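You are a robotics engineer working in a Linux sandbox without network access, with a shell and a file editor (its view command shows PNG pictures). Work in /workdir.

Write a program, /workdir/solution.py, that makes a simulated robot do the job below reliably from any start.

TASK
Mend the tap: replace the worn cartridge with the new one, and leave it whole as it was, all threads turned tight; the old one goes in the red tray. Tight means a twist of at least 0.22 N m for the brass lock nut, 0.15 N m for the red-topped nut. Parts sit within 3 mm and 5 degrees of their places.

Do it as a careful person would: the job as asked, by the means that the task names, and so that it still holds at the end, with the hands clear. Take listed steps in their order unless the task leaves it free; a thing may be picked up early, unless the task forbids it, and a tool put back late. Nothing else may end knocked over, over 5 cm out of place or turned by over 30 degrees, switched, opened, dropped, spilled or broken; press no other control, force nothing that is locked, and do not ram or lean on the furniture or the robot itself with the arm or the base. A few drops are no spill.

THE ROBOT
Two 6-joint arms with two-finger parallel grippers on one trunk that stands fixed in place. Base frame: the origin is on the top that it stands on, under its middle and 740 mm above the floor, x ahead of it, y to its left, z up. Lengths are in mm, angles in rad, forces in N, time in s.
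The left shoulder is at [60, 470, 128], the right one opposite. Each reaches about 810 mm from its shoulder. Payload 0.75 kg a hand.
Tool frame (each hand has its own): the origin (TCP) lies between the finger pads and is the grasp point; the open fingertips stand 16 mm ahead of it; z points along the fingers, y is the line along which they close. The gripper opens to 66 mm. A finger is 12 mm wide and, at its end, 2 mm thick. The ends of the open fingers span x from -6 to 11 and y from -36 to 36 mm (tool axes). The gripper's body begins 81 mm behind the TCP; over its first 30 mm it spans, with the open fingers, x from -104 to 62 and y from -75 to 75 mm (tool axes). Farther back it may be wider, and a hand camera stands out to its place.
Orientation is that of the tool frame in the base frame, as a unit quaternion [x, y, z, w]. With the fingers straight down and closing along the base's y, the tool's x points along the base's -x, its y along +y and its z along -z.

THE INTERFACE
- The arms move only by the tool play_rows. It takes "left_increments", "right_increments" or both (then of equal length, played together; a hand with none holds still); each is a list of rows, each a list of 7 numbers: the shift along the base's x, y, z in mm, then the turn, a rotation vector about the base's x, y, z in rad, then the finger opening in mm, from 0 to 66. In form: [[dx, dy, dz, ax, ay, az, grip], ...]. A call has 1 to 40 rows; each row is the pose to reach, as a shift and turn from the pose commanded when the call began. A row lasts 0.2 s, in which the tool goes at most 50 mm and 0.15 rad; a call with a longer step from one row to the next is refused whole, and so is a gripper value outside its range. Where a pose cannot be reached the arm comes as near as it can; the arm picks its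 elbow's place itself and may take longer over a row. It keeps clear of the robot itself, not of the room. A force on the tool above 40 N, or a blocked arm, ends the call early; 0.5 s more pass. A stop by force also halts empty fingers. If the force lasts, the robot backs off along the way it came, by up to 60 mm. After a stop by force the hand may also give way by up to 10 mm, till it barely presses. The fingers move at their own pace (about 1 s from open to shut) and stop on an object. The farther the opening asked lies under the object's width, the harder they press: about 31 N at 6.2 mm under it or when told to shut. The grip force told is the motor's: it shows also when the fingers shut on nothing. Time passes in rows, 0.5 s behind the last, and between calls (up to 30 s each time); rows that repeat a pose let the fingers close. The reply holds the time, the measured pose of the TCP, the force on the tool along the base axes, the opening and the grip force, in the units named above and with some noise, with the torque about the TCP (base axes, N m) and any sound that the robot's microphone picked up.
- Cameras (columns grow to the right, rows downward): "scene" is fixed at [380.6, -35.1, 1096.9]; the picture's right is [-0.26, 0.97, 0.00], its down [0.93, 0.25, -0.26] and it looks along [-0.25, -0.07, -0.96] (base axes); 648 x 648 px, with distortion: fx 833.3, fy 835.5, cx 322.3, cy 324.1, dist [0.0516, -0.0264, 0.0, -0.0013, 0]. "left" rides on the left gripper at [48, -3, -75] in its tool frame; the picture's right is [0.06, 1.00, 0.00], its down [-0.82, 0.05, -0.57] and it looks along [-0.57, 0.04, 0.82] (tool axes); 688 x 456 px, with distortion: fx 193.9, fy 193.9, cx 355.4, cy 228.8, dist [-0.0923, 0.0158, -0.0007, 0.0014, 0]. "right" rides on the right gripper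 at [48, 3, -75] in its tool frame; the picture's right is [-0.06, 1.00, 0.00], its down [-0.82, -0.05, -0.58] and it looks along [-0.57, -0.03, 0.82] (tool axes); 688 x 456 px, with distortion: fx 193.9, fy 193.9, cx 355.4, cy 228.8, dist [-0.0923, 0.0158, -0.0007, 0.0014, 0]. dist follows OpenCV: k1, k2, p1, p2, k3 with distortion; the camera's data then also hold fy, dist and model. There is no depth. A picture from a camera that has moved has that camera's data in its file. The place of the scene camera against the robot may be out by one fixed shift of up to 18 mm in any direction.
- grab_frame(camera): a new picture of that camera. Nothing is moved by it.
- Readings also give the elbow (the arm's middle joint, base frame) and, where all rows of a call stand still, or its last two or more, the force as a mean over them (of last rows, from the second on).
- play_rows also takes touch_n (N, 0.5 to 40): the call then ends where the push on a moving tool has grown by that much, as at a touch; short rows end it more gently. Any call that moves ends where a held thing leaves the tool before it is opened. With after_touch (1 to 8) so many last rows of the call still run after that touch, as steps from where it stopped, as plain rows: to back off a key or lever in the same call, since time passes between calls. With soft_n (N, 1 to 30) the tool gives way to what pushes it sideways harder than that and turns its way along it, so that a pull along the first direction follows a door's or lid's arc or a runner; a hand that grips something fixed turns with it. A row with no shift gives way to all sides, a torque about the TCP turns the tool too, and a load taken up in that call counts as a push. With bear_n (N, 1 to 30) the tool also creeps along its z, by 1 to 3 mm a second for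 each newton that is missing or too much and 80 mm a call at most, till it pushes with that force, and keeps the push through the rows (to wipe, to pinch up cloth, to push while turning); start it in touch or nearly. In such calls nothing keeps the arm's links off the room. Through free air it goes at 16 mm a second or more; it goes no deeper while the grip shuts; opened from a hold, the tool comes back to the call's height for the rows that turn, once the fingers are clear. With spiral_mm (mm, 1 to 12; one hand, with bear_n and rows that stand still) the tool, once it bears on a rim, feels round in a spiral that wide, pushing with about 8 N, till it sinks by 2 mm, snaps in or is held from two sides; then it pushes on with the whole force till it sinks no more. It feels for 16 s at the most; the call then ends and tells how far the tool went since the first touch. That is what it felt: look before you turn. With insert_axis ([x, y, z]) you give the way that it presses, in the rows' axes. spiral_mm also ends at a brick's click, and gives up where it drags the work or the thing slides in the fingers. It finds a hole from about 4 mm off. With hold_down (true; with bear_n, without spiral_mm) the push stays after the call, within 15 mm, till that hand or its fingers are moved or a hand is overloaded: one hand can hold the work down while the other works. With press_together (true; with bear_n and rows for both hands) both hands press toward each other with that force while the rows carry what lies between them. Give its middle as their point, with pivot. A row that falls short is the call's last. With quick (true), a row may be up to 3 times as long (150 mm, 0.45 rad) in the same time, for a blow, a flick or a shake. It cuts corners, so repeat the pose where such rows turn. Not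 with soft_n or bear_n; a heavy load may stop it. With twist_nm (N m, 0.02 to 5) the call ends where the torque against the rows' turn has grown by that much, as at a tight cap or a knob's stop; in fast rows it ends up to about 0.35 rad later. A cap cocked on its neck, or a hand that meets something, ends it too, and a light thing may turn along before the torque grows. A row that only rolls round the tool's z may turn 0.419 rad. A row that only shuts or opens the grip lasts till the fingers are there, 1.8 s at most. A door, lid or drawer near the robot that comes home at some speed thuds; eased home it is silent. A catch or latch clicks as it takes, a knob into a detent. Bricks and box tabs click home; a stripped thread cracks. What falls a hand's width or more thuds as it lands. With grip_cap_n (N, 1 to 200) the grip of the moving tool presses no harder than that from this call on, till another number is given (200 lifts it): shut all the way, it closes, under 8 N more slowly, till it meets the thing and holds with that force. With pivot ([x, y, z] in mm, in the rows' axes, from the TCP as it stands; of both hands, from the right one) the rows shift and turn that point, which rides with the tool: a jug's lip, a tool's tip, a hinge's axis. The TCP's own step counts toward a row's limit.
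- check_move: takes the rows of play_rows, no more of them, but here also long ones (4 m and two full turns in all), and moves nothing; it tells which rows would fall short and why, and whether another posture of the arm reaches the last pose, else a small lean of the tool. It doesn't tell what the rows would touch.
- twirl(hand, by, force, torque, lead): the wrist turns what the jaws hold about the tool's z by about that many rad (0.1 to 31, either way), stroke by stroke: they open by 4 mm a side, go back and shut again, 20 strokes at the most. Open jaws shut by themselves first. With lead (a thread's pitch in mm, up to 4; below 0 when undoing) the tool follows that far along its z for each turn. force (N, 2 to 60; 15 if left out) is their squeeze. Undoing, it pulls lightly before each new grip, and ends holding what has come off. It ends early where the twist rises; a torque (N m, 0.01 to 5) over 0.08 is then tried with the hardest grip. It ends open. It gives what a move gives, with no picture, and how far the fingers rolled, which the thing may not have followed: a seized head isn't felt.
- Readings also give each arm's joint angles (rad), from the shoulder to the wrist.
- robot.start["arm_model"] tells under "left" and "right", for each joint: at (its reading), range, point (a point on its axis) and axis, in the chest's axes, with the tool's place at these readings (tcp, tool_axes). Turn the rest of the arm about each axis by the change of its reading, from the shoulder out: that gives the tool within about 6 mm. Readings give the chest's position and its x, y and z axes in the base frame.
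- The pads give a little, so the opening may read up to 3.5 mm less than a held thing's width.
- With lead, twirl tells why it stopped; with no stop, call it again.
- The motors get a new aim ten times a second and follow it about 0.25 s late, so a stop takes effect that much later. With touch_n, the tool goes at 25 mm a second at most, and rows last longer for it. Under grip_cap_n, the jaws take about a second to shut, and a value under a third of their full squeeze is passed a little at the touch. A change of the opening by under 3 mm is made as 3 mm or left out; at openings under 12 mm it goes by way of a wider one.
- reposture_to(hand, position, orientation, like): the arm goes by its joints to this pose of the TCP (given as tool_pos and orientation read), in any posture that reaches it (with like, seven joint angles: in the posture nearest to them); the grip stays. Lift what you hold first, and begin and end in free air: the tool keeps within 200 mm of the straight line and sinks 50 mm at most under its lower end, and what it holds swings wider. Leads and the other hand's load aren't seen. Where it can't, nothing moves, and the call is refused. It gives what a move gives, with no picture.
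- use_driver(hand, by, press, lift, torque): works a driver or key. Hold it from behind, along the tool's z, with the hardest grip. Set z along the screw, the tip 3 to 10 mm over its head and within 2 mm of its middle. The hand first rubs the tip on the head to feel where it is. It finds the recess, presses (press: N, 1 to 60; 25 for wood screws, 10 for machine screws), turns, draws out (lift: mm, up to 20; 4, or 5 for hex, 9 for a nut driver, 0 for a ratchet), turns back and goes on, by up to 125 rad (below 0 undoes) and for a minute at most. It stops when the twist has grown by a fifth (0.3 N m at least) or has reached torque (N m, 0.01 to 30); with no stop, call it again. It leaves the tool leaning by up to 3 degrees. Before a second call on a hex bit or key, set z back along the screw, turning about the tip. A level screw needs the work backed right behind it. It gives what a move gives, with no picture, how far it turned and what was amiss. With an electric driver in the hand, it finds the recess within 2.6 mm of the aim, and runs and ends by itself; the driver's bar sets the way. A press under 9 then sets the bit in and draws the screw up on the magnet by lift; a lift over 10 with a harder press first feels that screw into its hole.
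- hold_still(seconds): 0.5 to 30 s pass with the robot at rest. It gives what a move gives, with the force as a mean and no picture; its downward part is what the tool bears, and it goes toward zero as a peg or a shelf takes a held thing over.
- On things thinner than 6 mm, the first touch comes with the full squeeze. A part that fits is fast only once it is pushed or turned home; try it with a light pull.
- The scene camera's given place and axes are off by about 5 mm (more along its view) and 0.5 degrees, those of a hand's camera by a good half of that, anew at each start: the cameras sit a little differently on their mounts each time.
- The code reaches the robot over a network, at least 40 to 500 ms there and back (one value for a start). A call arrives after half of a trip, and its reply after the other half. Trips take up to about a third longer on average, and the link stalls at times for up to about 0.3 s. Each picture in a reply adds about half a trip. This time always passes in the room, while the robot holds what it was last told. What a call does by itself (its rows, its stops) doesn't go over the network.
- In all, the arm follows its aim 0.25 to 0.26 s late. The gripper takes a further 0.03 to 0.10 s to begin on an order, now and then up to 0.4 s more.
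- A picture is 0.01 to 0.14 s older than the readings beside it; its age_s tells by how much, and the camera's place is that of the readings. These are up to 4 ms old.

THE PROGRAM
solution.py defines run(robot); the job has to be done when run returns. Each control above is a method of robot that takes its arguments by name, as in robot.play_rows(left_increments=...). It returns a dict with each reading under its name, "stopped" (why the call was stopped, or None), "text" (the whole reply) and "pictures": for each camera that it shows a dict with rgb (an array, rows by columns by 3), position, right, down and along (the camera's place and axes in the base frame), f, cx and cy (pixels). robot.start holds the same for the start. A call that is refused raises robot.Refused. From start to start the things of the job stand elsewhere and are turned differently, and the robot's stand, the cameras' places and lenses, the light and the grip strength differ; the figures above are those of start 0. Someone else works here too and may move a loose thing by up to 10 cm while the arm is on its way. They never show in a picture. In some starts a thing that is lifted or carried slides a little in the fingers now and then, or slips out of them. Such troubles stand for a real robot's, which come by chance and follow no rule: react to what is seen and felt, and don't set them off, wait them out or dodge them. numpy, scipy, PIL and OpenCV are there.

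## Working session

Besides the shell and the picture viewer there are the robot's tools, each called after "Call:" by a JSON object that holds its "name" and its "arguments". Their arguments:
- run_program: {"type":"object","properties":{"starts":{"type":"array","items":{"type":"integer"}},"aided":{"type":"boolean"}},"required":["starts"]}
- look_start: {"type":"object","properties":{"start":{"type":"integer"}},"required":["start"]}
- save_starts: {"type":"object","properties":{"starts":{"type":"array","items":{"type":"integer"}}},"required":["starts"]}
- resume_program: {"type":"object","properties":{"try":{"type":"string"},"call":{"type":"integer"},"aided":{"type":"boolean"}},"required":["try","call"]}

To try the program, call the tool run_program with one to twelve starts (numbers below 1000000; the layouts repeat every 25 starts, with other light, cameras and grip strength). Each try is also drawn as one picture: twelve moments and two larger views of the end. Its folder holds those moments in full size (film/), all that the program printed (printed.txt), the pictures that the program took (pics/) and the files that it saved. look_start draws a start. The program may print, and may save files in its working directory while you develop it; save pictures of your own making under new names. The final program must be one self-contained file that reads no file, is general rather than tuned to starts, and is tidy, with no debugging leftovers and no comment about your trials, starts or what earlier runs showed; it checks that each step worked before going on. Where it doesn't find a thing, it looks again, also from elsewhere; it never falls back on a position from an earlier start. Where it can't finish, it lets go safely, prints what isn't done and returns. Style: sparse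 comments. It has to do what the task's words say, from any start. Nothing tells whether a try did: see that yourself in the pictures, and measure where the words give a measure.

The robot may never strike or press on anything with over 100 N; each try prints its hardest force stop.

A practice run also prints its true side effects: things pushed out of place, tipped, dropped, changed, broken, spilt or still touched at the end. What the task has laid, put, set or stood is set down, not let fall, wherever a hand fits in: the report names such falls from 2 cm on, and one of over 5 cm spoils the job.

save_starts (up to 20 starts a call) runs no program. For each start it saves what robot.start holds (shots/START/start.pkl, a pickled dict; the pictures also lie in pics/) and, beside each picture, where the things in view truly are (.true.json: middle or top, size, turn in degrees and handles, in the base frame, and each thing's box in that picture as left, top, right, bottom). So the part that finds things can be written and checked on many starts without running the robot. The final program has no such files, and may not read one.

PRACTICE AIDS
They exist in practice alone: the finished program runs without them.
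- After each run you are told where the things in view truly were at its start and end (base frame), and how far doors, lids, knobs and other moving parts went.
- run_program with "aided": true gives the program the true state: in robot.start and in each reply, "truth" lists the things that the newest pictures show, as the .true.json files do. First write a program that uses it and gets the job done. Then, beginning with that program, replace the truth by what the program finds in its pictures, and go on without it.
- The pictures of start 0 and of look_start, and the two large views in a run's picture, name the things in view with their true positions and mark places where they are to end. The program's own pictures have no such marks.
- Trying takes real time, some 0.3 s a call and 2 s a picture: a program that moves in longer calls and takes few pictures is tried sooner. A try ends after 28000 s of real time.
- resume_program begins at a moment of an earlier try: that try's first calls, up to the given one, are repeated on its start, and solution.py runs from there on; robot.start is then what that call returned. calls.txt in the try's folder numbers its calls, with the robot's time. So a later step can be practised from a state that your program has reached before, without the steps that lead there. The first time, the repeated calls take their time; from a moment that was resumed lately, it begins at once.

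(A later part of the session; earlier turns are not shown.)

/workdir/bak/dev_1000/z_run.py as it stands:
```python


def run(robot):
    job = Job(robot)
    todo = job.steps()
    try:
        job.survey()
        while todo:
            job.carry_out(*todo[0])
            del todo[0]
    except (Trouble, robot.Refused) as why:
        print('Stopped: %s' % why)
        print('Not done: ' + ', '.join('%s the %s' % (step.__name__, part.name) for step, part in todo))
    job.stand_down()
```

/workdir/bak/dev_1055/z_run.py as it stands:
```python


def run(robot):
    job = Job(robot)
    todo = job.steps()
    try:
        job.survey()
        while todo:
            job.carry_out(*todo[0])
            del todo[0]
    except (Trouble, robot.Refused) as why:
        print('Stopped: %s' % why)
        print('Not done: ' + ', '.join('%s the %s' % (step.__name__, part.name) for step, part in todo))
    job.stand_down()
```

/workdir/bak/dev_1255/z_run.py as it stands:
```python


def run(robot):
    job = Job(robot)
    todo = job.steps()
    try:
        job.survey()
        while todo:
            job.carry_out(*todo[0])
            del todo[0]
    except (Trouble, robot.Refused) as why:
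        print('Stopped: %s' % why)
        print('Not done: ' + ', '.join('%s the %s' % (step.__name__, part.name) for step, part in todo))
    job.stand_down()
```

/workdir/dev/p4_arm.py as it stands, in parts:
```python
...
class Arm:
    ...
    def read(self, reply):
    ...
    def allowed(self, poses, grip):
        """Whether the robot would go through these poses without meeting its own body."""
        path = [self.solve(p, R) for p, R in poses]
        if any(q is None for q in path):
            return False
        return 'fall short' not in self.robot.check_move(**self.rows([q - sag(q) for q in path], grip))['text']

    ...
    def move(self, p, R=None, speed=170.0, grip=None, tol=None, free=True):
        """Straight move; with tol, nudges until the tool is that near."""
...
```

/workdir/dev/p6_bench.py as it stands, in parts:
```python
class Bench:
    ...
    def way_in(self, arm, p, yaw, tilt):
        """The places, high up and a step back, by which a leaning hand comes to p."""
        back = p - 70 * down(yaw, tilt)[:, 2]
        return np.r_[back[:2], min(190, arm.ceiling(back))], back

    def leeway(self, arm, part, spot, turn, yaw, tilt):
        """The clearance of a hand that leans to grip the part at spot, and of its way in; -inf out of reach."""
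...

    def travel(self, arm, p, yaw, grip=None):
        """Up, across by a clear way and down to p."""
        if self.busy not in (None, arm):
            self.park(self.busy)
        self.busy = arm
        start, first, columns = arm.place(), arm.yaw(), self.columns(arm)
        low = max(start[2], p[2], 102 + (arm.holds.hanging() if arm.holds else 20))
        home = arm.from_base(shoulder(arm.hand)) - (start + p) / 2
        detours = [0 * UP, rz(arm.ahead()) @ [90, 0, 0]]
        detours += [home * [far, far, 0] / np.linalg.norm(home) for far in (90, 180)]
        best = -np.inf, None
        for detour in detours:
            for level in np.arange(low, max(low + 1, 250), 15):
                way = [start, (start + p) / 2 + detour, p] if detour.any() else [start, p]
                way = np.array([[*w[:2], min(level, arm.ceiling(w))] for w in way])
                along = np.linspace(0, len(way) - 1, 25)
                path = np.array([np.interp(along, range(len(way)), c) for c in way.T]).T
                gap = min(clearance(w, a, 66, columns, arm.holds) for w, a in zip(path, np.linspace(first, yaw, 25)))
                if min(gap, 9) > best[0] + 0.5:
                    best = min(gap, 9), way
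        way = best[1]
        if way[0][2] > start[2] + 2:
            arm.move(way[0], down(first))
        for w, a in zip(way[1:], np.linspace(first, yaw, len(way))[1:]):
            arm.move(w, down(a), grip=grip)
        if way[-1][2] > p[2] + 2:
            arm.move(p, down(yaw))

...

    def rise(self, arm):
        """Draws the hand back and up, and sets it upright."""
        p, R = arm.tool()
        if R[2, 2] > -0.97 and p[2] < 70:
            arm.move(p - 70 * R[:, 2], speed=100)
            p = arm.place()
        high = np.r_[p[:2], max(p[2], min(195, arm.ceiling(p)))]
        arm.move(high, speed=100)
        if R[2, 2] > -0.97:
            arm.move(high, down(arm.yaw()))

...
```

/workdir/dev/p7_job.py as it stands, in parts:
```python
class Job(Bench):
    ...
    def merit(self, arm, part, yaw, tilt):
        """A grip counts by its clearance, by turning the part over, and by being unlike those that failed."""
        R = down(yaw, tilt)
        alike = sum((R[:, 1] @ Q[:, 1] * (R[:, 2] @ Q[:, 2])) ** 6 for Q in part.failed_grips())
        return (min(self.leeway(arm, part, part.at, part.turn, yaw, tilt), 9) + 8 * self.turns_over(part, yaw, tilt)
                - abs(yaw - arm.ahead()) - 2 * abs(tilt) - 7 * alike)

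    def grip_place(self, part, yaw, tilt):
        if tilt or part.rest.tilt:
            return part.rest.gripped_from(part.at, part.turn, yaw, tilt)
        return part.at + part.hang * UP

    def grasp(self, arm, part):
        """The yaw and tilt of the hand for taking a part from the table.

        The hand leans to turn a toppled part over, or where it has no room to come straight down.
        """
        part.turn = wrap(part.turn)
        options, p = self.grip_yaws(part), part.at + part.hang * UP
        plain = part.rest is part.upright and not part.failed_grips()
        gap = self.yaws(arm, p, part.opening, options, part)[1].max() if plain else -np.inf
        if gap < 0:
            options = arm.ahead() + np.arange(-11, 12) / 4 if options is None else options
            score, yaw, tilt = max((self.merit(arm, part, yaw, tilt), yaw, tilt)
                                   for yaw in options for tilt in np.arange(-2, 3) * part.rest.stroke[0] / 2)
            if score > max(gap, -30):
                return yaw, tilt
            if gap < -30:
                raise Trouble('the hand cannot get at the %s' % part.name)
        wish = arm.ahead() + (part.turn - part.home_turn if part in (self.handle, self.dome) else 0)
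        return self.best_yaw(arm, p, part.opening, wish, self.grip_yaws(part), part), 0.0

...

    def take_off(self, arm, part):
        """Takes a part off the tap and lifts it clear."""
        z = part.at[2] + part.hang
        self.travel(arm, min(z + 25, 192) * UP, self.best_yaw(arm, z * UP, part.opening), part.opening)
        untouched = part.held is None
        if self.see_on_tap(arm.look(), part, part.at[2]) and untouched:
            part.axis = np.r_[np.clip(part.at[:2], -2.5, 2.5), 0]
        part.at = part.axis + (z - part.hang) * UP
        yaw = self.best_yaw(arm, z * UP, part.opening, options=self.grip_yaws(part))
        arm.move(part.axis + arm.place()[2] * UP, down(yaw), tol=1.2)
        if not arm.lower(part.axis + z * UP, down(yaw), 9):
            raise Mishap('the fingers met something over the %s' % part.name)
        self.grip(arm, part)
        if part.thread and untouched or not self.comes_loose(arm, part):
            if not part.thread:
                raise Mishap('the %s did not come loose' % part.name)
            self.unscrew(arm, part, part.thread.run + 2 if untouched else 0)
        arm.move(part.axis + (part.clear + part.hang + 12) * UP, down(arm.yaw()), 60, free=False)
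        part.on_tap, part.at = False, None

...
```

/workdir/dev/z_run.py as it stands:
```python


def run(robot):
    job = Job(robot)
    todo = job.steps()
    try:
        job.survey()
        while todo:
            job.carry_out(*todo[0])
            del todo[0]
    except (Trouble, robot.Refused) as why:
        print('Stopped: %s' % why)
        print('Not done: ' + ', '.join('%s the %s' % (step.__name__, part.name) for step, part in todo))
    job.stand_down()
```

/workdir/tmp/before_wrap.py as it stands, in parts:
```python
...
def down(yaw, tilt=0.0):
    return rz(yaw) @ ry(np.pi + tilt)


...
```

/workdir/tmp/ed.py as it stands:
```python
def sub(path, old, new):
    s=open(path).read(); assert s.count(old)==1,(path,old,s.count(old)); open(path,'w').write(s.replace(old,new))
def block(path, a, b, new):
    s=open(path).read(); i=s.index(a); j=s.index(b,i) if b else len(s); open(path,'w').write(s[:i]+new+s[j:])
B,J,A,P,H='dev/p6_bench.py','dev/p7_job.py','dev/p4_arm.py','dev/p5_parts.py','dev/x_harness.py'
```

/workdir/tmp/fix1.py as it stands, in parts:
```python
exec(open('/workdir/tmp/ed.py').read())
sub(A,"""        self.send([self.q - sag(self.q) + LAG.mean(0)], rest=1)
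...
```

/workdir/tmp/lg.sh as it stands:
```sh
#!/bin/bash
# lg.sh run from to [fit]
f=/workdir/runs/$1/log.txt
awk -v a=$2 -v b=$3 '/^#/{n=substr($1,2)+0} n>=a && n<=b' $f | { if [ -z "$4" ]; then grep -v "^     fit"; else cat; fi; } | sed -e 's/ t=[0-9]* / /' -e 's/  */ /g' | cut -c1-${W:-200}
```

```bash
cd /workdir; python3 - <<'EOF'
s=open('dev/p6_bench.py').read(); i=s.index("    def travel("); print(s[i:s.index("    def rise(")])
s=open('dev/p7_job.py').read(); i=s.index("    def grasp("); print(s[i:s.index("    def take_off(")])
EOF
```

```text
    def travel(self, arm, p, yaw, grip=None):
        """Up, across by a clear way and down to p."""
        if self.busy not in (None, arm):
            self.park(self.busy)
        self.busy = arm
        start, first, columns = arm.place(), arm.yaw(), self.columns(arm)
        low = max(start[2], p[2], 102 + (arm.holds.hanging() if arm.holds else 20))
        home = arm.from_base(shoulder(arm.hand)) - (start + p) / 2
        detours = [0 * UP, rz(arm.ahead()) @ [90, 0, 0]]
        detours += [home * [far, far, 0] / np.linalg.norm(home) for far in (90, 180)]
        best = -np.inf, None
        for detour in detours:
            for level in np.arange(low, max(low + 1, 250), 15):
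                way = [start, (start + p) / 2 + detour, p] if detour.any() else [start, p]
                way = np.array([[*w[:2], min(level, arm.ceiling(w))] for w in way])
                along = np.linspace(0, len(way) - 1, 25)
                path = np.array([np.interp(along, range(len(way)), c) for c in way.T]).T
                gap = min(clearance(w, a, 66, columns, arm.holds) for w, a in zip(path, np.linspace(first, yaw, 25)))
                if min(gap, 9) > best[0] + 0.5:
                    best = min(gap, 9), way
        way = best[1]
        if way[0][2] > start[2] + 2:
            arm.move(way[0], down(first))
        for w, a in zip(way[1:], np.linspace(first, yaw, len(way))[1:]):
            arm.move(w, down(a), grip=grip)
        if way[-1][2] > p[2] + 2:
            arm.move(p, down(yaw))

    def approach(self, arm, p, yaw, tilt, grip=None):
        """Brings the hand to p; a leaning one comes in along its own axis."""
        if not tilt:
            return self.travel(arm, p, yaw, grip)
        high, back = self.way_in(arm, p, yaw, tilt)
        self.travel(arm, high, yaw, grip)
        for place in high, back, p:
            arm.move(place, down(yaw, tilt), 120)


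    def grasp(self, arm, part):
        """The yaw and tilt of the hand for taking a part from the table.

        The hand leans to turn a toppled part over, or where it has no room to come straight down.
        """
        part.turn = wrap(part.turn)
        options, p = self.grip_yaws(part), part.at + part.hang * UP
        plain = part.rest is part.upright and not part.failed_grips()
        gap = self.yaws(arm, p, part.opening, options, part)[1].max() if plain else -np.inf
        if gap < 0:
            options = arm.ahead() + np.arange(-11, 12) / 4 if options is None else options
            score, yaw, tilt = max((self.merit(arm, part, yaw, tilt), yaw, tilt)
                                   for yaw in options for tilt in np.arange(-2, 3) * part.rest.stroke[0] / 2)
            if score > max(gap, -30):
                return yaw, tilt
            if gap < -30:
                raise Trouble('the hand cannot get at the %s' % part.name)
        wish = arm.ahead() + (part.turn - part.home_turn if part in (self.handle, self.dome) else 0)
        return self.best_yaw(arm, p, part.opening, wish, self.grip_yaws(part), part), 0.0

    def close_in(self, arm, part, yaw, tilt):
        """Brings the open fingers round a part and returns their yaw; None if a close look calls for another grasp."""
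        p, rest, turn = self.grip_place(part, yaw, tilt), part.rest, part.turn
        if tilt:
            high, back = self.way_in(arm, p, yaw, tilt)
            self.travel(arm, high, yaw, part.opening)
            arm.move(high, down(yaw, tilt))
            arm.move(back, down(yaw, tilt), 120)
        else:
            self.travel(arm, np.r_[p[:2], 122], yaw, part.opening)
        view = [arm.look()]
        if not (self.see(view, part, part.at, 20, 1.7 if tilt else 1.06) or self.see(view, part, part.at, 150)):
            raise Mishap('the %s is not where it was' % part.name)
        yaw += part.turn - turn
        expected, p = p, self.grip_place(part, yaw, tilt)
        if part.rest is not rest or abs(part.turn - turn) > 0.2 or np.linalg.norm(p - expected) > 7:
            if tilt:
                self.rise(arm)
            return None
        hover = np.r_[p[:2], max(part.at[2] + part.rest.top + 24, p[2] + 16)]
        arm.move(hover, down(yaw, tilt), tol=1.2, grip=part.opening)
        if not likeness(arm.look(), rest.marks[:-1], part.at[None], rz(part.turn))[0] > 0.3:
            raise Mishap('the %s is no longer under the hand' % part.name)
        if not arm.lower(p, down(yaw, tilt), 7 if part.rest.tilt else 18):
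            if not part.rest.tilt or arm.place()[2] - p[2] > 5 + part.rest.height / 2:
                raise Mishap('the fingers met something over the %s' % part.name)
            arm.slack()
        return yaw

    def pick(self, arm, part):
        """Takes a part from the table; False if it lies otherwise than thought."""
        at, (planned, tilt) = part.at, self.grasp(arm, part)
        try:
            yaw = self.close_in(arm, part, planned, tilt)
            if yaw is None:
                return False
            self.grip(arm, part, tilt)
        except Mishap:
            part.missed.append((at, down(planned, tilt)))
            raise
        if self.turns_over(part, yaw, tilt):
            part.lean, part.swing = part.rest.stroke[1], 0.0
            part.rest = part.toppled[0] if part.rest.tilt == np.pi else part.upright
        if not part.ready():
            self.rise(arm)
        return True
```

```bash
cd /workdir; python3 - <<'EOF'
exec(open('/workdir/tmp/ed.py').read())
sub(B, '''        """Up, across by a clear way and down to p."""
''', '''        """Up, across by a clear way and down to p.

        Parts go to and from the tap sideways: one that fell between the plate and the trunk could not be got at.
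        """
''')
sub(B, '''        best = -np.inf, None
        for detour in detours:''', '''        near, far = sorted([start, p], key=lambda w: np.linalg.norm(w[:2]))
        if arm.holds and np.linalg.norm(near[:2]) < 20 and far[0] < -30:
            detours.insert(0, [0, np.copysign(90, far[1]), 0] - (start + p) / 2)
        best = -np.inf, None
        for detour in detours:''')
sub(B, "        detours += [home * [far, far, 0] / np.linalg.norm(home) for far in (90, 180)]\n", "        detours += [home * [by, by, 0] / np.linalg.norm(home) for by in (90, 180)]\n")
sub(J, '''            score, yaw, tilt = max((self.merit(arm, part, yaw, tilt), yaw, tilt)
                                   for yaw in options for tilt in np.arange(-2, 3) * part.rest.stroke[0] / 2)
''', '''            tilts = np.arange(-2, 3) * part.rest.stroke[0] / 2
            ranked = sorted(((self.merit(arm, part, *way), *way) for way in product(options, tilts)), reverse=True)
            fair = (way for way in ranked[:20] if way[0] > max(ranked[0][0] - 15, gap, -30))
            score, yaw, tilt = next((way for way in fair if self.allowed(arm, part, *way[1:])), ranked[0])
''')
sub(J, '''    def grasp(self, arm, part):
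''', '''    def allowed(self, arm, part, yaw, tilt):
        p, R = self.grip_place(part, yaw, tilt), down(yaw, tilt)
        high, back = self.way_in(arm, p, yaw, tilt)
        halfway = high, down((arm.yaw() + yaw) / 2)
        return arm.allowed([halfway, (high, down(yaw)), (back, R), (p, R)], part.opening)

    def grasp(self, arm, part):
''')
sub(J, '''        p, rest, turn = self.grip_place(part, yaw, tilt), part.rest, part.turn
        if tilt:
''', '''        p, rest, turn = self.grip_place(part, yaw, tilt), part.rest, part.turn
        pace = 1 if self.leeway(arm, part, part.at, turn, yaw, tilt) > 3 else 0.25
        if tilt:
''')
sub(J, "            arm.move(back, down(yaw, tilt), 120)\n", "            arm.move(back, down(yaw, tilt), 120 * pace)\n")
sub(J, "        arm.move(hover, down(yaw, tilt), tol=1.2, grip=part.opening)\n", "        arm.move(hover, down(yaw, tilt), 170 * pace, part.opening, 1.2)\n")
EOF
W=200 tmp/lg.sh 073_start281 658 668 | cut -c1-200; grep -n "^left\|^right\|^main" runs/073_start281/log.txt; echo; grep -E "see cross|perched|LOOK" runs/073_start287/log.txt | sed -n 14,50p | cut -c1-100 | grep -v LOOK | head -5; grep -h "LOOK strip cross" runs/073_start287/log.txt | grep -o "('cross han[^)]*)" | uniq | head
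```

```text
#658 l move<rise<pick p=[-119.4 158.7 196.3] tilt=[-0.7 -0.2] yaw=-0.94 open=23.4 gf=33 F=[-0.2 -7.3 3. ] Mz=-0.10 dev=[ 9 -6 7 -6 0 6] 
#659 l move<travel<approach p=[-156.1 111.4 195.7] tilt=[-0.2 -0.1] yaw=-0.02 open=23.4 gf=33 F=[ 3.6 7.2 -4.2] Mz=-0.14 dev=[ 7 7 -12 -3 3 8] 
#660 l move<travel<approach p=[-156.2 111.3 189.7] tilt=[-0.1 0.3] yaw=-0.02 open=23.2 gf=33 F=[ 0.4 -1.6 3.8] Mz=-0.08 dev=[ 6 5 8 -2 -3 5] 
#661 l move<approach<set_aside p=[-158.4 111.6 189.7] tilt=[41.6 -0.5] yaw=-0.01 open=23.2 gf=33 F=[ 7.1 6.4 -2.3] Mz=-0.11 dev=[ 7 5 -6 -6 1 5] 
#662 l move<approach<set_aside p=[-153.5 109.8 84.1] tilt=[41.6 -0.7] yaw=-0.01 open=23.2 gf=33 F=[-0.8 -1.3 5. ] Mz=-0.01 dev=[ 3 12 7 -1 2 6] ['the left wrist leant on something, up to 7 N']
#663 l move<approach<set_aside p=[-105.8 110.2 35.2] tilt=[41.7 -0.8] yaw=-0.02 open=23.2 gf=34 F=[-2. -1.2 3.4] Mz=0.03 dev=[-6 7 7 -3 0 6] 
#664 l lower<set_down<set_aside p=[-104.3 109.8 31.8] tilt=[42.1 -0.7] yaw=-0.02 open=23.2 gf=33 F=[-2. -1.3 3.6] Mz=0.09 dev=[-5 5 8 2 -6 1] 
#665 l lower<set_down<set_aside p=[-104.4 110.4 28.1] tilt=[42.1 -0.7] yaw=-0.01 open=23.2 gf=32 F=[ 0.3 -0.6 2.7] Mz=-0.06 dev=[ 6 5 8 2 -6 -3] 
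#666 l lower<set_down<set_aside p=[-104.9 110.1 23.9] tilt=[42. -0.8] yaw=-0.02 open=23.2 gf=33 F=[-0.6 -2.3 2.9] Mz=0.20 dev=[ 5 5 7 1 -3 -10] 
#667 l lower<set_down<set_aside p=[-104.8 110.1 20.8] tilt=[42.1 -0.7] yaw=-0.01 open=23.2 gf=34 F=[-2.6 -1.8 5.4] Mz=0.06 dev=[-6 5 9 1 -7 -2] 
#668 l lower<set_down<set_aside p=[-104.6 110. 20.7] tilt=[42.1 -0.8] yaw=-0.02 open=23.2 gf=33 F=[-2.9 0.6 11.6] Mz=0.12 dev=[ -6 15 8 -1 -13 -5] 
135:right [119.1   50.76   2.07] [ 0.2 -0.   0.  -0.9  0.4 -0.4 -0.6] [ 5.3 -2.2 -4.5] n 13 rms 0.62
136:left [116.11  51.43  -1.81] [ 1.1  0.  -0.3  0.6 -2.4  1.   3.7] [ 2.3 -1.5 -3.6] n 16 rms 0.64
137:main left tray [151. 297.   2.] new [ 251. -118.   -2.]

   perched red-topped nut 0.36
   perched red-topped nut 0.36
   perched red-topped nut 0.36
     fit see_perched<recover<carry_out from [  0.    0.  160.5] to [ -0.2  -0.5 160.6] [-44.  -16.6 
     fit see_perched<recover<carry_out from [  0.    0.  160.5] to [ -0.7  -1.3 159.2] [-49.9  -5.1 
('cross han', [115.0, -50.0, 138.0], 69.0, 0)
('cross han', [-258.0, -201.0, 14.0], 11.0, 180)
```

```bash
cd /workdir && ls && cat final.sh && grep -n "BACKDROP" dev/*.py
```

```text
bak
dev
dev_explore
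final.sh
mk.sh
pics
runs
shots
solution.py
start0
tmp
#!/bin/bash
cd /workdir; cat dev/p[0-9]*.py dev/z_run.py | grep -v "^ *log(" > solution.py; python3 -c "import ast;ast.parse(open('solution.py').read())"; wc -l solution.py
dev/p0_const.py:23:BACKDROP = -190.0
dev/p6_bench.py:58:        if tilt and arm.to_base(back - TOOL_LENGTH * down(yaw, tilt)[:, 2])[0] < BACKDROP:
```

```bash
cd /workdir && cat dev/p0_const.py && cat dev/p7_job.py
```

```text
"""Replaces the tap's cartridge: strips the tap, swaps the cartridge and builds the tap up again."""
from itertools import product

import cv2
import numpy as np
from scipy import ndimage as ndi
from scipy.optimize import least_squares
from scipy.spatial.transform import Rotation as Rot

SIDE = {'right': 1.0, 'left': -1.0}
UP = np.array([0.0, 0.0, 1.0])
TOOL_LENGTH = 199.7
WRIST_REACH = 592.0
STIFFNESS = np.array([70.0, 160.0, 165.0, 80.0, 75.0, 21.0])
LAG = np.array([[-0.39, -1.85, -1.55, -0.09, -0.12, -0.13], [0.39, 1.1, 1.2, 0.09, 0.12, 0.13]]) / STIFFNESS

TABLE = np.array([114.0, 134.0, 156.0])
PLATE = (49.5, 64.5, 13.5)
RED_RIM = (11.75, 165.3)
STEM_TOP = 164.0
CELL = 5.0
PIVOT = np.array([2.0, 0.0, 10.0])
BACKDROP = -190.0


class Trouble(Exception):
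    """A step failed and the job cannot go on."""


class Mishap(Trouble):
    """Something went wrong that a fresh look and another try may mend."""


class Slipped(Mishap):
    """A held part has left its place between the fingers."""


class Job(Bench):
    """The handling of the parts. A held part's pose is kept in the frame of the hand at yaw 0."""

    def grip(self, arm, part, tilt=0.0):
        arm.fingers(0)
        part.lean, part.swing = tilt, part.turn - arm.yaw()
        if not part.rest.widths[0] < arm.opening < part.rest.widths[1]:
            raise Mishap('the fingers did not close on the %s' % part.name)
        arm.holds, arm.gap = part, arm.opening
        foot, R = part.rest.pose(rz(-arm.yaw()) @ (part.at - arm.place()) * [1, 0, 1], part.swing)
        part.held = ry(-tilt) @ foot, ry(-tilt) @ R

    def see_in_hand(self, arm, view, part):
        """Measures how the part sits between the fingers; False if it isn't seen there."""
        pose, (e, E) = view.pose, arm.eye()
        view.pose = down(0) @ e, down(0) @ E
        spread, best = [3, 1, 2, 2e-3, 2e-3, 0.05 if part.period else 1e-3], 0.45
        foot, R = part.held
        for shift in [(0, 0, 0)] + [(x, 0, z) for z in (-5, 0, -10) for x in (0, 5, -5)]:
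            p, Q, share = fit_shape(view, part.shape, foot + shift, R, spread, (6, 4, 2.5, 1.5))
            if share > best:
                best, part.held = share, (p, Q)
            if best > 0.6:
                break
        view.pose = pose
        return best > 0.45

    def holding_at(self, part, spot, yaw):
        """The tool's place that has the held part resting on spot."""
        (foot, R), turned = part.held, rz(yaw) @ ry(part.lean)
        return spot - np.r_[turned[:2] @ (foot + part.rest.middle * R[:, 2]), (part.body() @ turned[2]).min()]

    def grip_yaws(self, part):
        """The yaws that take a lying part across or by its ends, or the handle between its knobs; None for any."""
        if part.rest.period == 2 * np.pi:
            return part.turn + np.pi / 2 * np.arange(-6, 7, 1 if part in (self.red, self.dome, self.lock) else 2)
        return part.turn + part.period * (np.arange(-6, 6) + 0.5) if part.period else None

    def turns_over(self, part, yaw, tilt):
        in_line = part.rest.tilt == np.pi or part.rest.tilt > 0 and abs(wrap(yaw - part.turn)) < 0.1
        return tilt == part.rest.stroke[0] and in_line

    def merit(self, arm, part, yaw, tilt):
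        """A grip counts by its clearance, by turning the part over, and by being unlike those that failed."""
        R = down(yaw, tilt)
        alike = sum((R[:, 1] @ Q[:, 1] * (R[:, 2] @ Q[:, 2])) ** 6 for Q in part.failed_grips())
        return (min(self.leeway(arm, part, part.at, part.turn, yaw, tilt), 9) + 8 * self.turns_over(part, yaw, tilt)
                - abs(yaw - arm.ahead()) - 2 * abs(tilt) - 7 * alike)

    def grip_place(self, part, yaw, tilt):
        if tilt or part.rest.tilt:
            return part.rest.gripped_from(part.at, part.turn, yaw, tilt)
        return part.at + part.hang * UP

    def allowed(self, arm, part, yaw, tilt):
        p, R = self.grip_place(part, yaw, tilt), down(yaw, tilt)
        high, back = self.way_in(arm, p, yaw, tilt)
        halfway = high, down((arm.yaw() + yaw) / 2)
        return arm.allowed([halfway, (high, down(yaw)), (back, R), (p, R)], part.opening)

    def grasp(self, arm, part):
        """The yaw and tilt of the hand for taking a part from the table.

        The hand leans to turn a toppled part over, or where it has no room to come straight down.
        """
        part.turn = wrap(part.turn)
        options, p = self.grip_yaws(part), part.at + part.hang * UP
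        plain = part.rest is part.upright and not part.failed_grips()
        gap = self.yaws(arm, p, part.opening, options, part)[1].max() if plain else -np.inf
        if gap < 0:
            options = arm.ahead() + np.arange(-11, 12) / 4 if options is None else options
            tilts = np.arange(-2, 3) * part.rest.stroke[0] / 2
            ranked = sorted(((self.merit(arm, part, *way), *way) for way in product(options, tilts)), reverse=True)
            fair = (way for way in ranked[:20] if way[0] > max(ranked[0][0] - 15, gap, -30))
            score, yaw, tilt = next((way for way in fair if self.allowed(arm, part, *way[1:])), ranked[0])
            if score > max(gap, -30):
                return yaw, tilt
            if gap < -30:
                raise Trouble('the hand cannot get at the %s' % part.name)
        wish = arm.ahead() + (part.turn - part.home_turn if part in (self.handle, self.dome) else 0)
        return self.best_yaw(arm, p, part.opening, wish, self.grip_yaws(part), part), 0.0

    def close_in(self, arm, part, yaw, tilt):
        """Brings the open fingers round a part and returns their yaw; None if a close look calls for another grasp."""
        p, rest, turn = self.grip_place(part, yaw, tilt), part.rest, part.turn
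        pace = 1 if self.leeway(arm, part, part.at, turn, yaw, tilt) > 3 else 0.25
        if tilt:
            high, back = self.way_in(arm, p, yaw, tilt)
            self.travel(arm, high, yaw, part.opening)
            arm.move(high, down(yaw, tilt))
            arm.move(back, down(yaw, tilt), 120 * pace)
        else:
            self.travel(arm, np.r_[p[:2], 122], yaw, part.opening)
        view = [arm.look()]
        if not (self.see(view, part, part.at, 20, 1.7 if tilt else 1.06) or self.see(view, part, part.at, 150)):
            raise Mishap('the %s is not where it was' % part.name)
        yaw += part.turn - turn
        expected, p = p, self.grip_place(part, yaw, tilt)
        if part.rest is not rest or abs(part.turn - turn) > 0.2 or np.linalg.norm(p - expected) > 7:
            if tilt:
                self.rise(arm)
            return None
        hover = np.r_[p[:2], max(part.at[2] + part.rest.top + 24, p[2] + 16)]
        arm.move(hover, down(yaw, tilt), 170 * pace, part.opening, 1.2)
        if not likeness(arm.look(), rest.marks[:-1], part.at[None], rz(part.turn))[0] > 0.3:
            raise Mishap('the %s is no longer under the hand' % part.name)
        if not arm.lower(p, down(yaw, tilt), 7 if part.rest.tilt else 18):
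            if not part.rest.tilt or arm.place()[2] - p[2] > 5 + part.rest.height / 2:
                raise Mishap('the fingers met something over the %s' % part.name)
            arm.slack()
        return yaw

    def pick(self, arm, part):
        """Takes a part from the table; False if it lies otherwise than thought."""
        at, (planned, tilt) = part.at, self.grasp(arm, part)
        try:
            yaw = self.close_in(arm, part, planned, tilt)
            if yaw is None:
                return False
            self.grip(arm, part, tilt)
        except Mishap:
            part.missed.append((at, down(planned, tilt)))
            raise
        if self.turns_over(part, yaw, tilt):
            part.lean, part.swing = part.rest.stroke[1], 0.0
            part.rest = part.toppled[0] if part.rest.tilt == np.pi else part.upright
        if not part.ready():
            self.rise(arm)
        return True

    def take_off(self, arm, part):
        """Takes a part off the tap and lifts it clear."""
        z = part.at[2] + part.hang
        self.travel(arm, min(z + 25, 192) * UP, self.best_yaw(arm, z * UP, part.opening), part.opening)
        untouched = part.held is None
        if self.see_on_tap(arm.look(), part, part.at[2]) and untouched:
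            part.axis = np.r_[np.clip(part.at[:2], -2.5, 2.5), 0]
        part.at = part.axis + (z - part.hang) * UP
        yaw = self.best_yaw(arm, z * UP, part.opening, options=self.grip_yaws(part))
        arm.move(part.axis + arm.place()[2] * UP, down(yaw), tol=1.2)
        if not arm.lower(part.axis + z * UP, down(yaw), 9):
            raise Mishap('the fingers met something over the %s' % part.name)
        self.grip(arm, part)
        if part.thread and untouched or not self.comes_loose(arm, part):
            if not part.thread:
                raise Mishap('the %s did not come loose' % part.name)
            self.unscrew(arm, part, part.thread.run + 2 if untouched else 0)
        arm.move(part.axis + (part.clear + part.hang + 12) * UP, down(arm.yaw()), 60, free=False)
        part.on_tap, part.at = False, None

    def comes_loose(self, arm, part):
        start, R = arm.tool()
        for rise in (8,) if part.thread else (8, 16):
            arm.play(arm.line(start + rise * UP, R, 25))
            risen = arm.place()[2] - start[2]
            if risen > rise - 3.5 or risen > rise / 2 and arm.force[2] > -8:
                return True
        return False

    def regrip(self, arm, part, yaw):
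        """Lets go of a nut on its thread and takes it again at another yaw."""
        arm.release(part.opening - 2)
        arm.roll(yaw - arm.yaw(), free=True)
        arm.settle(part.axis + (part.seat + part.hang + 0.5) * UP, down(yaw), 1.3)
        self.grip(arm, part)

    def unscrew(self, arm, part, least):
        """Undoes a nut stroke by stroke; once it has turned by least, a pull after each stroke tells if it is free."""
        low, high = self.arc(arm, arm.place(), part.opening)
        turned = 0.0
        for _ in range(80):
            before = arm.yaw()
            arm.roll(max(high - before, 0.05))
            turned += arm.yaw() - before
            if turned > least:
                hang = arm.place()[2] - part.seat - part.thread.rise if least else part.hang
                if self.comes_loose(arm, part):
                    part.held = -hang * UP, np.eye(3)
                    return
            if turned > 2.5 * part.thread.run:
                break
            self.regrip(arm, part, low)
        raise Trouble('the %s does not come off its thread' % part.name)

    def screw_on(self, arm, part):
        """Runs a nut down in long strokes, then draws it tight in short steps.

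        The twist is the wrist's torque less that of free running. A hand that strays has begun to slip round the nut.
        """
        thread = part.thread
        low, high = self.arc(arm, arm.place(), part.opening)
        turned, idle, twists, strayed = 0.0, [0.15], [0.0, 0.0], False
        arm.bear(arm.q, 4)
        for _ in range(150):
            if strayed or arm.yaw() - low < 0.1:
                self.regrip(arm, part, high)
                arm.bear(arm.q, 3)
            before = arm.yaw()
            if turned < thread.run - 1.2 and twists[-1] < 0.12:
                arm.roll(-min(before - low, thread.run - 1 - turned), twist_nm=0.25)
            else:
                step = np.clip((thread.aim + 0.04 - twists[-1]) / thread.stiffness, 0.04, 0.2)
                arm.send([arm.aim + np.r_[0, 0, 0, 0, 0, SIDE[arm.hand] * step]], rest=1)
            turned += before - arm.yaw()
            twists.append(arm.torque[2] - np.median(idle))
            if twists[-1] < 0.08:
                idle.append(arm.torque[2])
            strayed = np.linalg.norm((arm.place() - part.axis)[:2]) > 3.2
            second, first = sorted(twists)[-2:]
            tight = (first + second) / 2 > thread.tight + 0.04
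            enough = turned > 1.6 * thread.run or sum(np.array(twists) > thread.tight) > 8
            if second >= thread.aim or tight and strayed or enough:
                break
        arm.release(part.opening)
        log('   tight', part.name, 'turned %.2f idle %.2f' % (turned, np.median(idle)), np.round(twists[-9:], 2))
        if not tight or turned < 0.7 * thread.run:
            raise Mishap('the %s did not run down and come tight' % part.name)

    def press_home(self, arm, part):
        """Pushes the dome down with the fingertips until it snaps in."""
        top = part.seat + part.shape.height + 19
        arm.move(part.axis + (top + 7) * UP, speed=60)
        arm.fingers(31)
        p, R = part.axis + (top + 7) * UP, down(arm.yaw())
        arm.settle(p, R, 1.0)
        arm.lower(p - 16 * UP, R, 4, False)
        q, snapped = arm.q, False
        for force in (14, 19, 23, 27, 31):
            arm.bear(q, force)
            snapped = 'snap' in arm.reply['text'] or 'click' in arm.reply['text']
            if snapped or arm.reply['stopped']:
                break
        arm.slack()
        return snapped

    def put_on(self, arm, part):
        """Brings the held part down into its place on the tap."""
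        rest = part.seat + (part.thread.rise if part.thread else 0)
        wish = part.home_turn - heading(part.held[1]) if part in (self.handle, self.dome) else arm.ahead()
        options = wish + part.period * np.arange(-4, 5) if part.period else None
        yaw = self.best_yaw(arm, (part.seat + part.hang) * UP, part.opening, wish, options)
        clear = max(part.entry + 24, part.clear + 12)
        self.travel(arm, self.holding_at(part, part.axis + clear * UP, yaw), yaw)
        for offset in ((0, 0), (0, 0), (2, 0), (-2, 0), (0, 2), (0, -2), (3, 3), (-3, -3), (3, -3), (-3, 3)):
            if not self.see_in_hand(arm, arm.look(), part):
                raise Mishap('the %s does not sit well in the fingers' % part.name)
            if part.period:
                yaw += wrap(part.home_turn - heading(part.held[1]) - yaw, part.period)
            p, R = self.holding_at(part, part.axis + np.r_[offset, 0], yaw), down(yaw)
            arm.settle(np.r_[p[:2], arm.place()[2]], R, 2)
            stages = [(part.entry + 20, 14, True), (part.entry + 2, 4.5, True),
                      (max(part.entry - 7, rest + 3), 4.5, False), (rest + 3, 10, False), (rest - 6, 4, False)]
            all(arm.lower(p + z * UP, R, step, steer) for z, step, steer in stages)
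            if arm.place()[2] - p[2] < rest + 3:
                part.on_tap, part.at = True, part.seat * UP
                return
            arm.move(np.r_[p[:2], max(p[2] + part.entry, arm.place()[2]) + 14], R, 40)
        raise Trouble('the %s does not go into its place' % part.name)

    def set_down(self, arm, part, spot, yaw):
        """Lowers the held part from just over a spot until it rests, lets go and checks it."""
        p, R = self.holding_at(part, spot, yaw), down(yaw, part.lean)
        if arm.lower(np.r_[p[:2], min(p[2] - 14, 10)], R, 4):
            raise Mishap('the %s met no support' % part.name)
        if arm.place()[2] - p[2] > 13:
            self.bare[np.linalg.norm(self.cells - spot, axis=2) < 40] = False
            raise Mishap('the %s came down on something' % part.name)
        arm.slack()
        part.at = self.grounded(spot + arm.place() - p)
        part.turn = yaw + (heading(part.held[1]) if part.ready() else part.swing)
        arm.release(part.opening)
        if part.lean:
            self.rise(arm)
        else:
            arm.move(np.r_[arm.place()[:2], 122], R, 120)
        if not self.see([arm.look()], part, part.at, 20):
            raise Mishap('the %s is not where it was set down' % part.name)

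    def set_aside(self, arm, part, arms):
        """Stands the held part on a patch of table that the hand's last picture shows to be bare."""
        for _ in range(5):
            spot = self.free_spot(part, arms)
            yaw = self.landing(arm, part, spot)[1]
            patch = np.linalg.norm(self.cells - spot, axis=2) < 29
            if arm.view.shows('table', self.cells[patch]).mean() < 0.93:
                self.see_in_hand(arm, self.look_from(arm, spot + rz(yaw) @ [55, 0, 175], yaw), part)
            if arm.view.shows('table', self.cells[patch]).mean() >= 0.93:
                self.approach(arm, self.holding_at(part, spot + 16 * UP, yaw), yaw, part.lean)
                return self.set_down(arm, part, spot, yaw)
            self.bare[patch] = False
            if part is not self.new and not self.new.on_tap:
                self.see([arm.view], self.new, spot, 200)
        raise Trouble('no room on the table for the %s' % part.name)

    def fetch(self, part, arms):
        """Has one of these arms take the part and returns it; else brings the part within their reach."""
        if part.at is None:
            self.search(lambda views: self.see(views, part), part.name)
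        order = sorted(self.arms, key=lambda arm: (arm not in arms, arm is not self.main))
        able = [arm for arm in order if arm.ceiling(part.at) > (195 if part.on_tap else 140)]
        if not able:
            raise Trouble('the %s is out of reach' % part.name)
        arm = able[0]
        if part.on_tap:
            self.take_off(arm, part)
        elif not self.pick(arm, part):
            return None
        if arm in arms and part.ready():
            return arm
        self.set_aside(arm, part, [arm, arms[0]] if part.ready() else [arm])
        return None

    def strip(self, part):
        if part.on_tap or part.rest is not part.upright:
            arm = self.fetch(part, [self.main])
            if arm:
                self.set_aside(arm, part, [arm])
        return part.rest is part.upright

    def gate(self, arm, part):
        """A place beside the tray, and a yaw, from which the held part can go in just over the rim."""
        end, columns = self.tray + (40 + part.hanging()) * UP, self.columns(arm)
        wish, best = self.best_yaw(arm, self.tray + part.hang * UP, part.opening), (np.inf,)
        for out in ring(1, 0, 16)[1]:
            start = end + 120 * out
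            facing = wrap(np.arctan2(-out[1], -out[0]) - wish)
            yaw = wish + np.clip(facing - np.clip(facing, -1.2, 1.2), -0.8, 0.8)
            gap = min(clearance(p, yaw, part.width, columns, part) for p in np.linspace(start, end, 7))
            cost = np.linalg.norm(start - arm.place()) + 30 * max(13 - gap, 0) + 150 * max(abs(facing) - 1.2, 0)
            if cost < best[0] and arm.ceiling(start) > 150 and arm.can_take(start, down(yaw)):
                best = cost, start, yaw, wish
        return best[1:] or (end, wish, wish)

    def in_tray(self, part):
        return part.at is not None and self.within_tray(part.at)

    def scrap(self, part):
        if self.in_tray(part):
            return True
        if not any(arm.ceiling(self.tray) > 130 for arm in self.arms):
            raise Trouble('the tray is out of reach')
        arm = self.fetch(part, [arm for arm in self.arms if arm.ceiling(self.tray) > 130])
        if not arm:
            return False
        for _ in range(3):
            expected = self.tray
            gate, facing, yaw = self.gate(arm, part)
            self.travel(arm, np.r_[gate[:2], min(150, arm.ceiling(gate))], facing)
            self.see_in_hand(arm, arm.look(), part)
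            if not self.see_tray([arm.view]):
                self.search(self.see_tray, 'red tray')
            if arm.ceiling(self.tray) < 100:
                self.set_aside(arm, part, self.arms)
                return False
            if np.linalg.norm(self.tray - expected) < 25:
                break
        self.travel(arm, gate, facing)
        arm.move(self.holding_at(part, self.tray + 40 * UP, yaw), down(yaw), 120)
        arm.move(self.holding_at(part, self.tray + 16 * UP, yaw), down(yaw), 120)
        self.set_down(arm, part, self.tray, yaw)
        if not arm.view.shows('red', ring(30, 0, 24)[0] + part.at).mean() > 0.4:
            self.search(self.see_tray, 'red tray')
        return self.in_tray(part)

    def fit(self, part):
        arms = [arm for arm in self.arms if arm is self.main or part is self.new and arm.ceiling(np.zeros(3)) > 195]
        arm = self.fetch(part, arms)
        if not arm:
            return False
        self.put_on(arm, part)
        if part.thread:
            self.screw_on(arm, part)
        else:
            arm.release(part.opening)
        snapped = part is self.dome and any(self.press_home(arm, part) for _ in range(2))
        arm.move(np.r_[arm.place()[:2], 192], speed=100)
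        felt = snapped or part.thread or part is self.new
        if not self.see_on_tap(arm.look(), part, part.seat + 4) or part.at[2] > part.seat + (5 if felt else 2.4):
            raise Mishap('the %s does not sit in its place' % part.name)
        return True

    def save_caught(self, arm, part):
        """Sets down a cartridge that the fingers have caught again by its neck or stem."""
        arm.slack()
        arm.fingers(0)
        if arm.opening < 4:
            return False
        arm.holds, arm.gap = part, arm.opening
        part.held = -np.interp(arm.opening, [7, 13, 21, 30], [100, 62, 50, 43]) * UP, np.eye(3)
        part.on_tap, part.at, part.rest, part.lean = False, None, part.upright, 0.0
        self.rise(arm)
        self.set_aside(arm, part, [arm])
        return True

    def save_perched(self, arm, part):
        """Lifts a part that has caught askew off the tap and sets it on the table."""
        yaw = self.best_yaw(arm, part.at + part.hang * UP, part.opening, options=part.turn + np.pi * np.arange(-2, 3))
        p = part.rest.gripped_from(part.at, part.turn, yaw, 0) + 2 * UP
        arm.move(np.r_[p[:2], min(max(p[2] + 40, 190), arm.ceiling(p))], down(yaw), grip=66, tol=1.2)
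        if not arm.lower(p, down(yaw), 12):
            raise Mishap('the fingers met something over the %s' % part.name)
        self.grip(arm, part)
        if part.rest.tilt > 1.15:
            part.rest = part.toppled[0]
        else:
            part.lean, part.rest = np.clip(-part.rest.tilt * np.cos(part.swing), -0.82, 0.66), part.upright
        part.at = None
        self.rise(arm)
        self.set_aside(arm, part, [arm])

    def recover(self, part, why):
        """Lets go after a mishap and finds the part again."""
        arm = self.busy or self.main
        if isinstance(why, Slipped) and part in (self.worn, self.new) and self.save_caught(arm, part):
            return
        if arm.holds and not part.on_tap:
            self.rise(arm)
            arm.look()
            return self.set_aside(arm, part, [arm])
        arm.release(part.opening)
        self.rise(arm)
        near, height = arm.place() * [1, 1, 0], 212 if part is self.handle else 195
        part.on_tap, part.at, part.rest = False, None, part.upright
        views = [self.look_from(arm, height * UP, arm.ahead(), 66)] if arm.ceiling(0 * UP) > height else []
        if views and self.see_on_tap(views[0], part, part.seat + 8):
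            return
        if views and self.see_perched(views[0], part):
            return self.save_perched(arm, part)
        if not self.see(views + [self.look_from(arm, near + 200 * UP, arm.ahead(), 66)], part):
            self.search(lambda views: self.see(views, part), part.name)

    def carry_out(self, step, part):
        mishap = None
        for _ in range(16):
            try:
                if mishap:
                    self.recover(part, mishap)
                    mishap = None
                if step(part):
                    return
            except Mishap as why:
                print(why)
                mishap = why
        raise Trouble('the %s could not be handled' % part.name)

    def steps(self):
        cover = [self.red, self.handle, self.dome, self.lock]
        return ([(self.strip, part) for part in cover] + [(self.scrap, self.worn)]
                + [(self.fit, part) for part in [self.new] + cover[::-1]])

    def stand_down(self):
        """Leaves the hand that worked last empty and clear of the tap."""
        arm = self.busy
        try:
            if arm and arm.holds and not arm.holds.on_tap:
                self.rise(arm)
                self.set_aside(arm, arm.holds, [arm])
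            elif arm:
                arm.release(66)
                self.rise(arm)
            if arm:
                self.park(arm)
        except (Trouble, self.robot.Refused) as why:
            print('The hand could not be put away: %s' % why)
```

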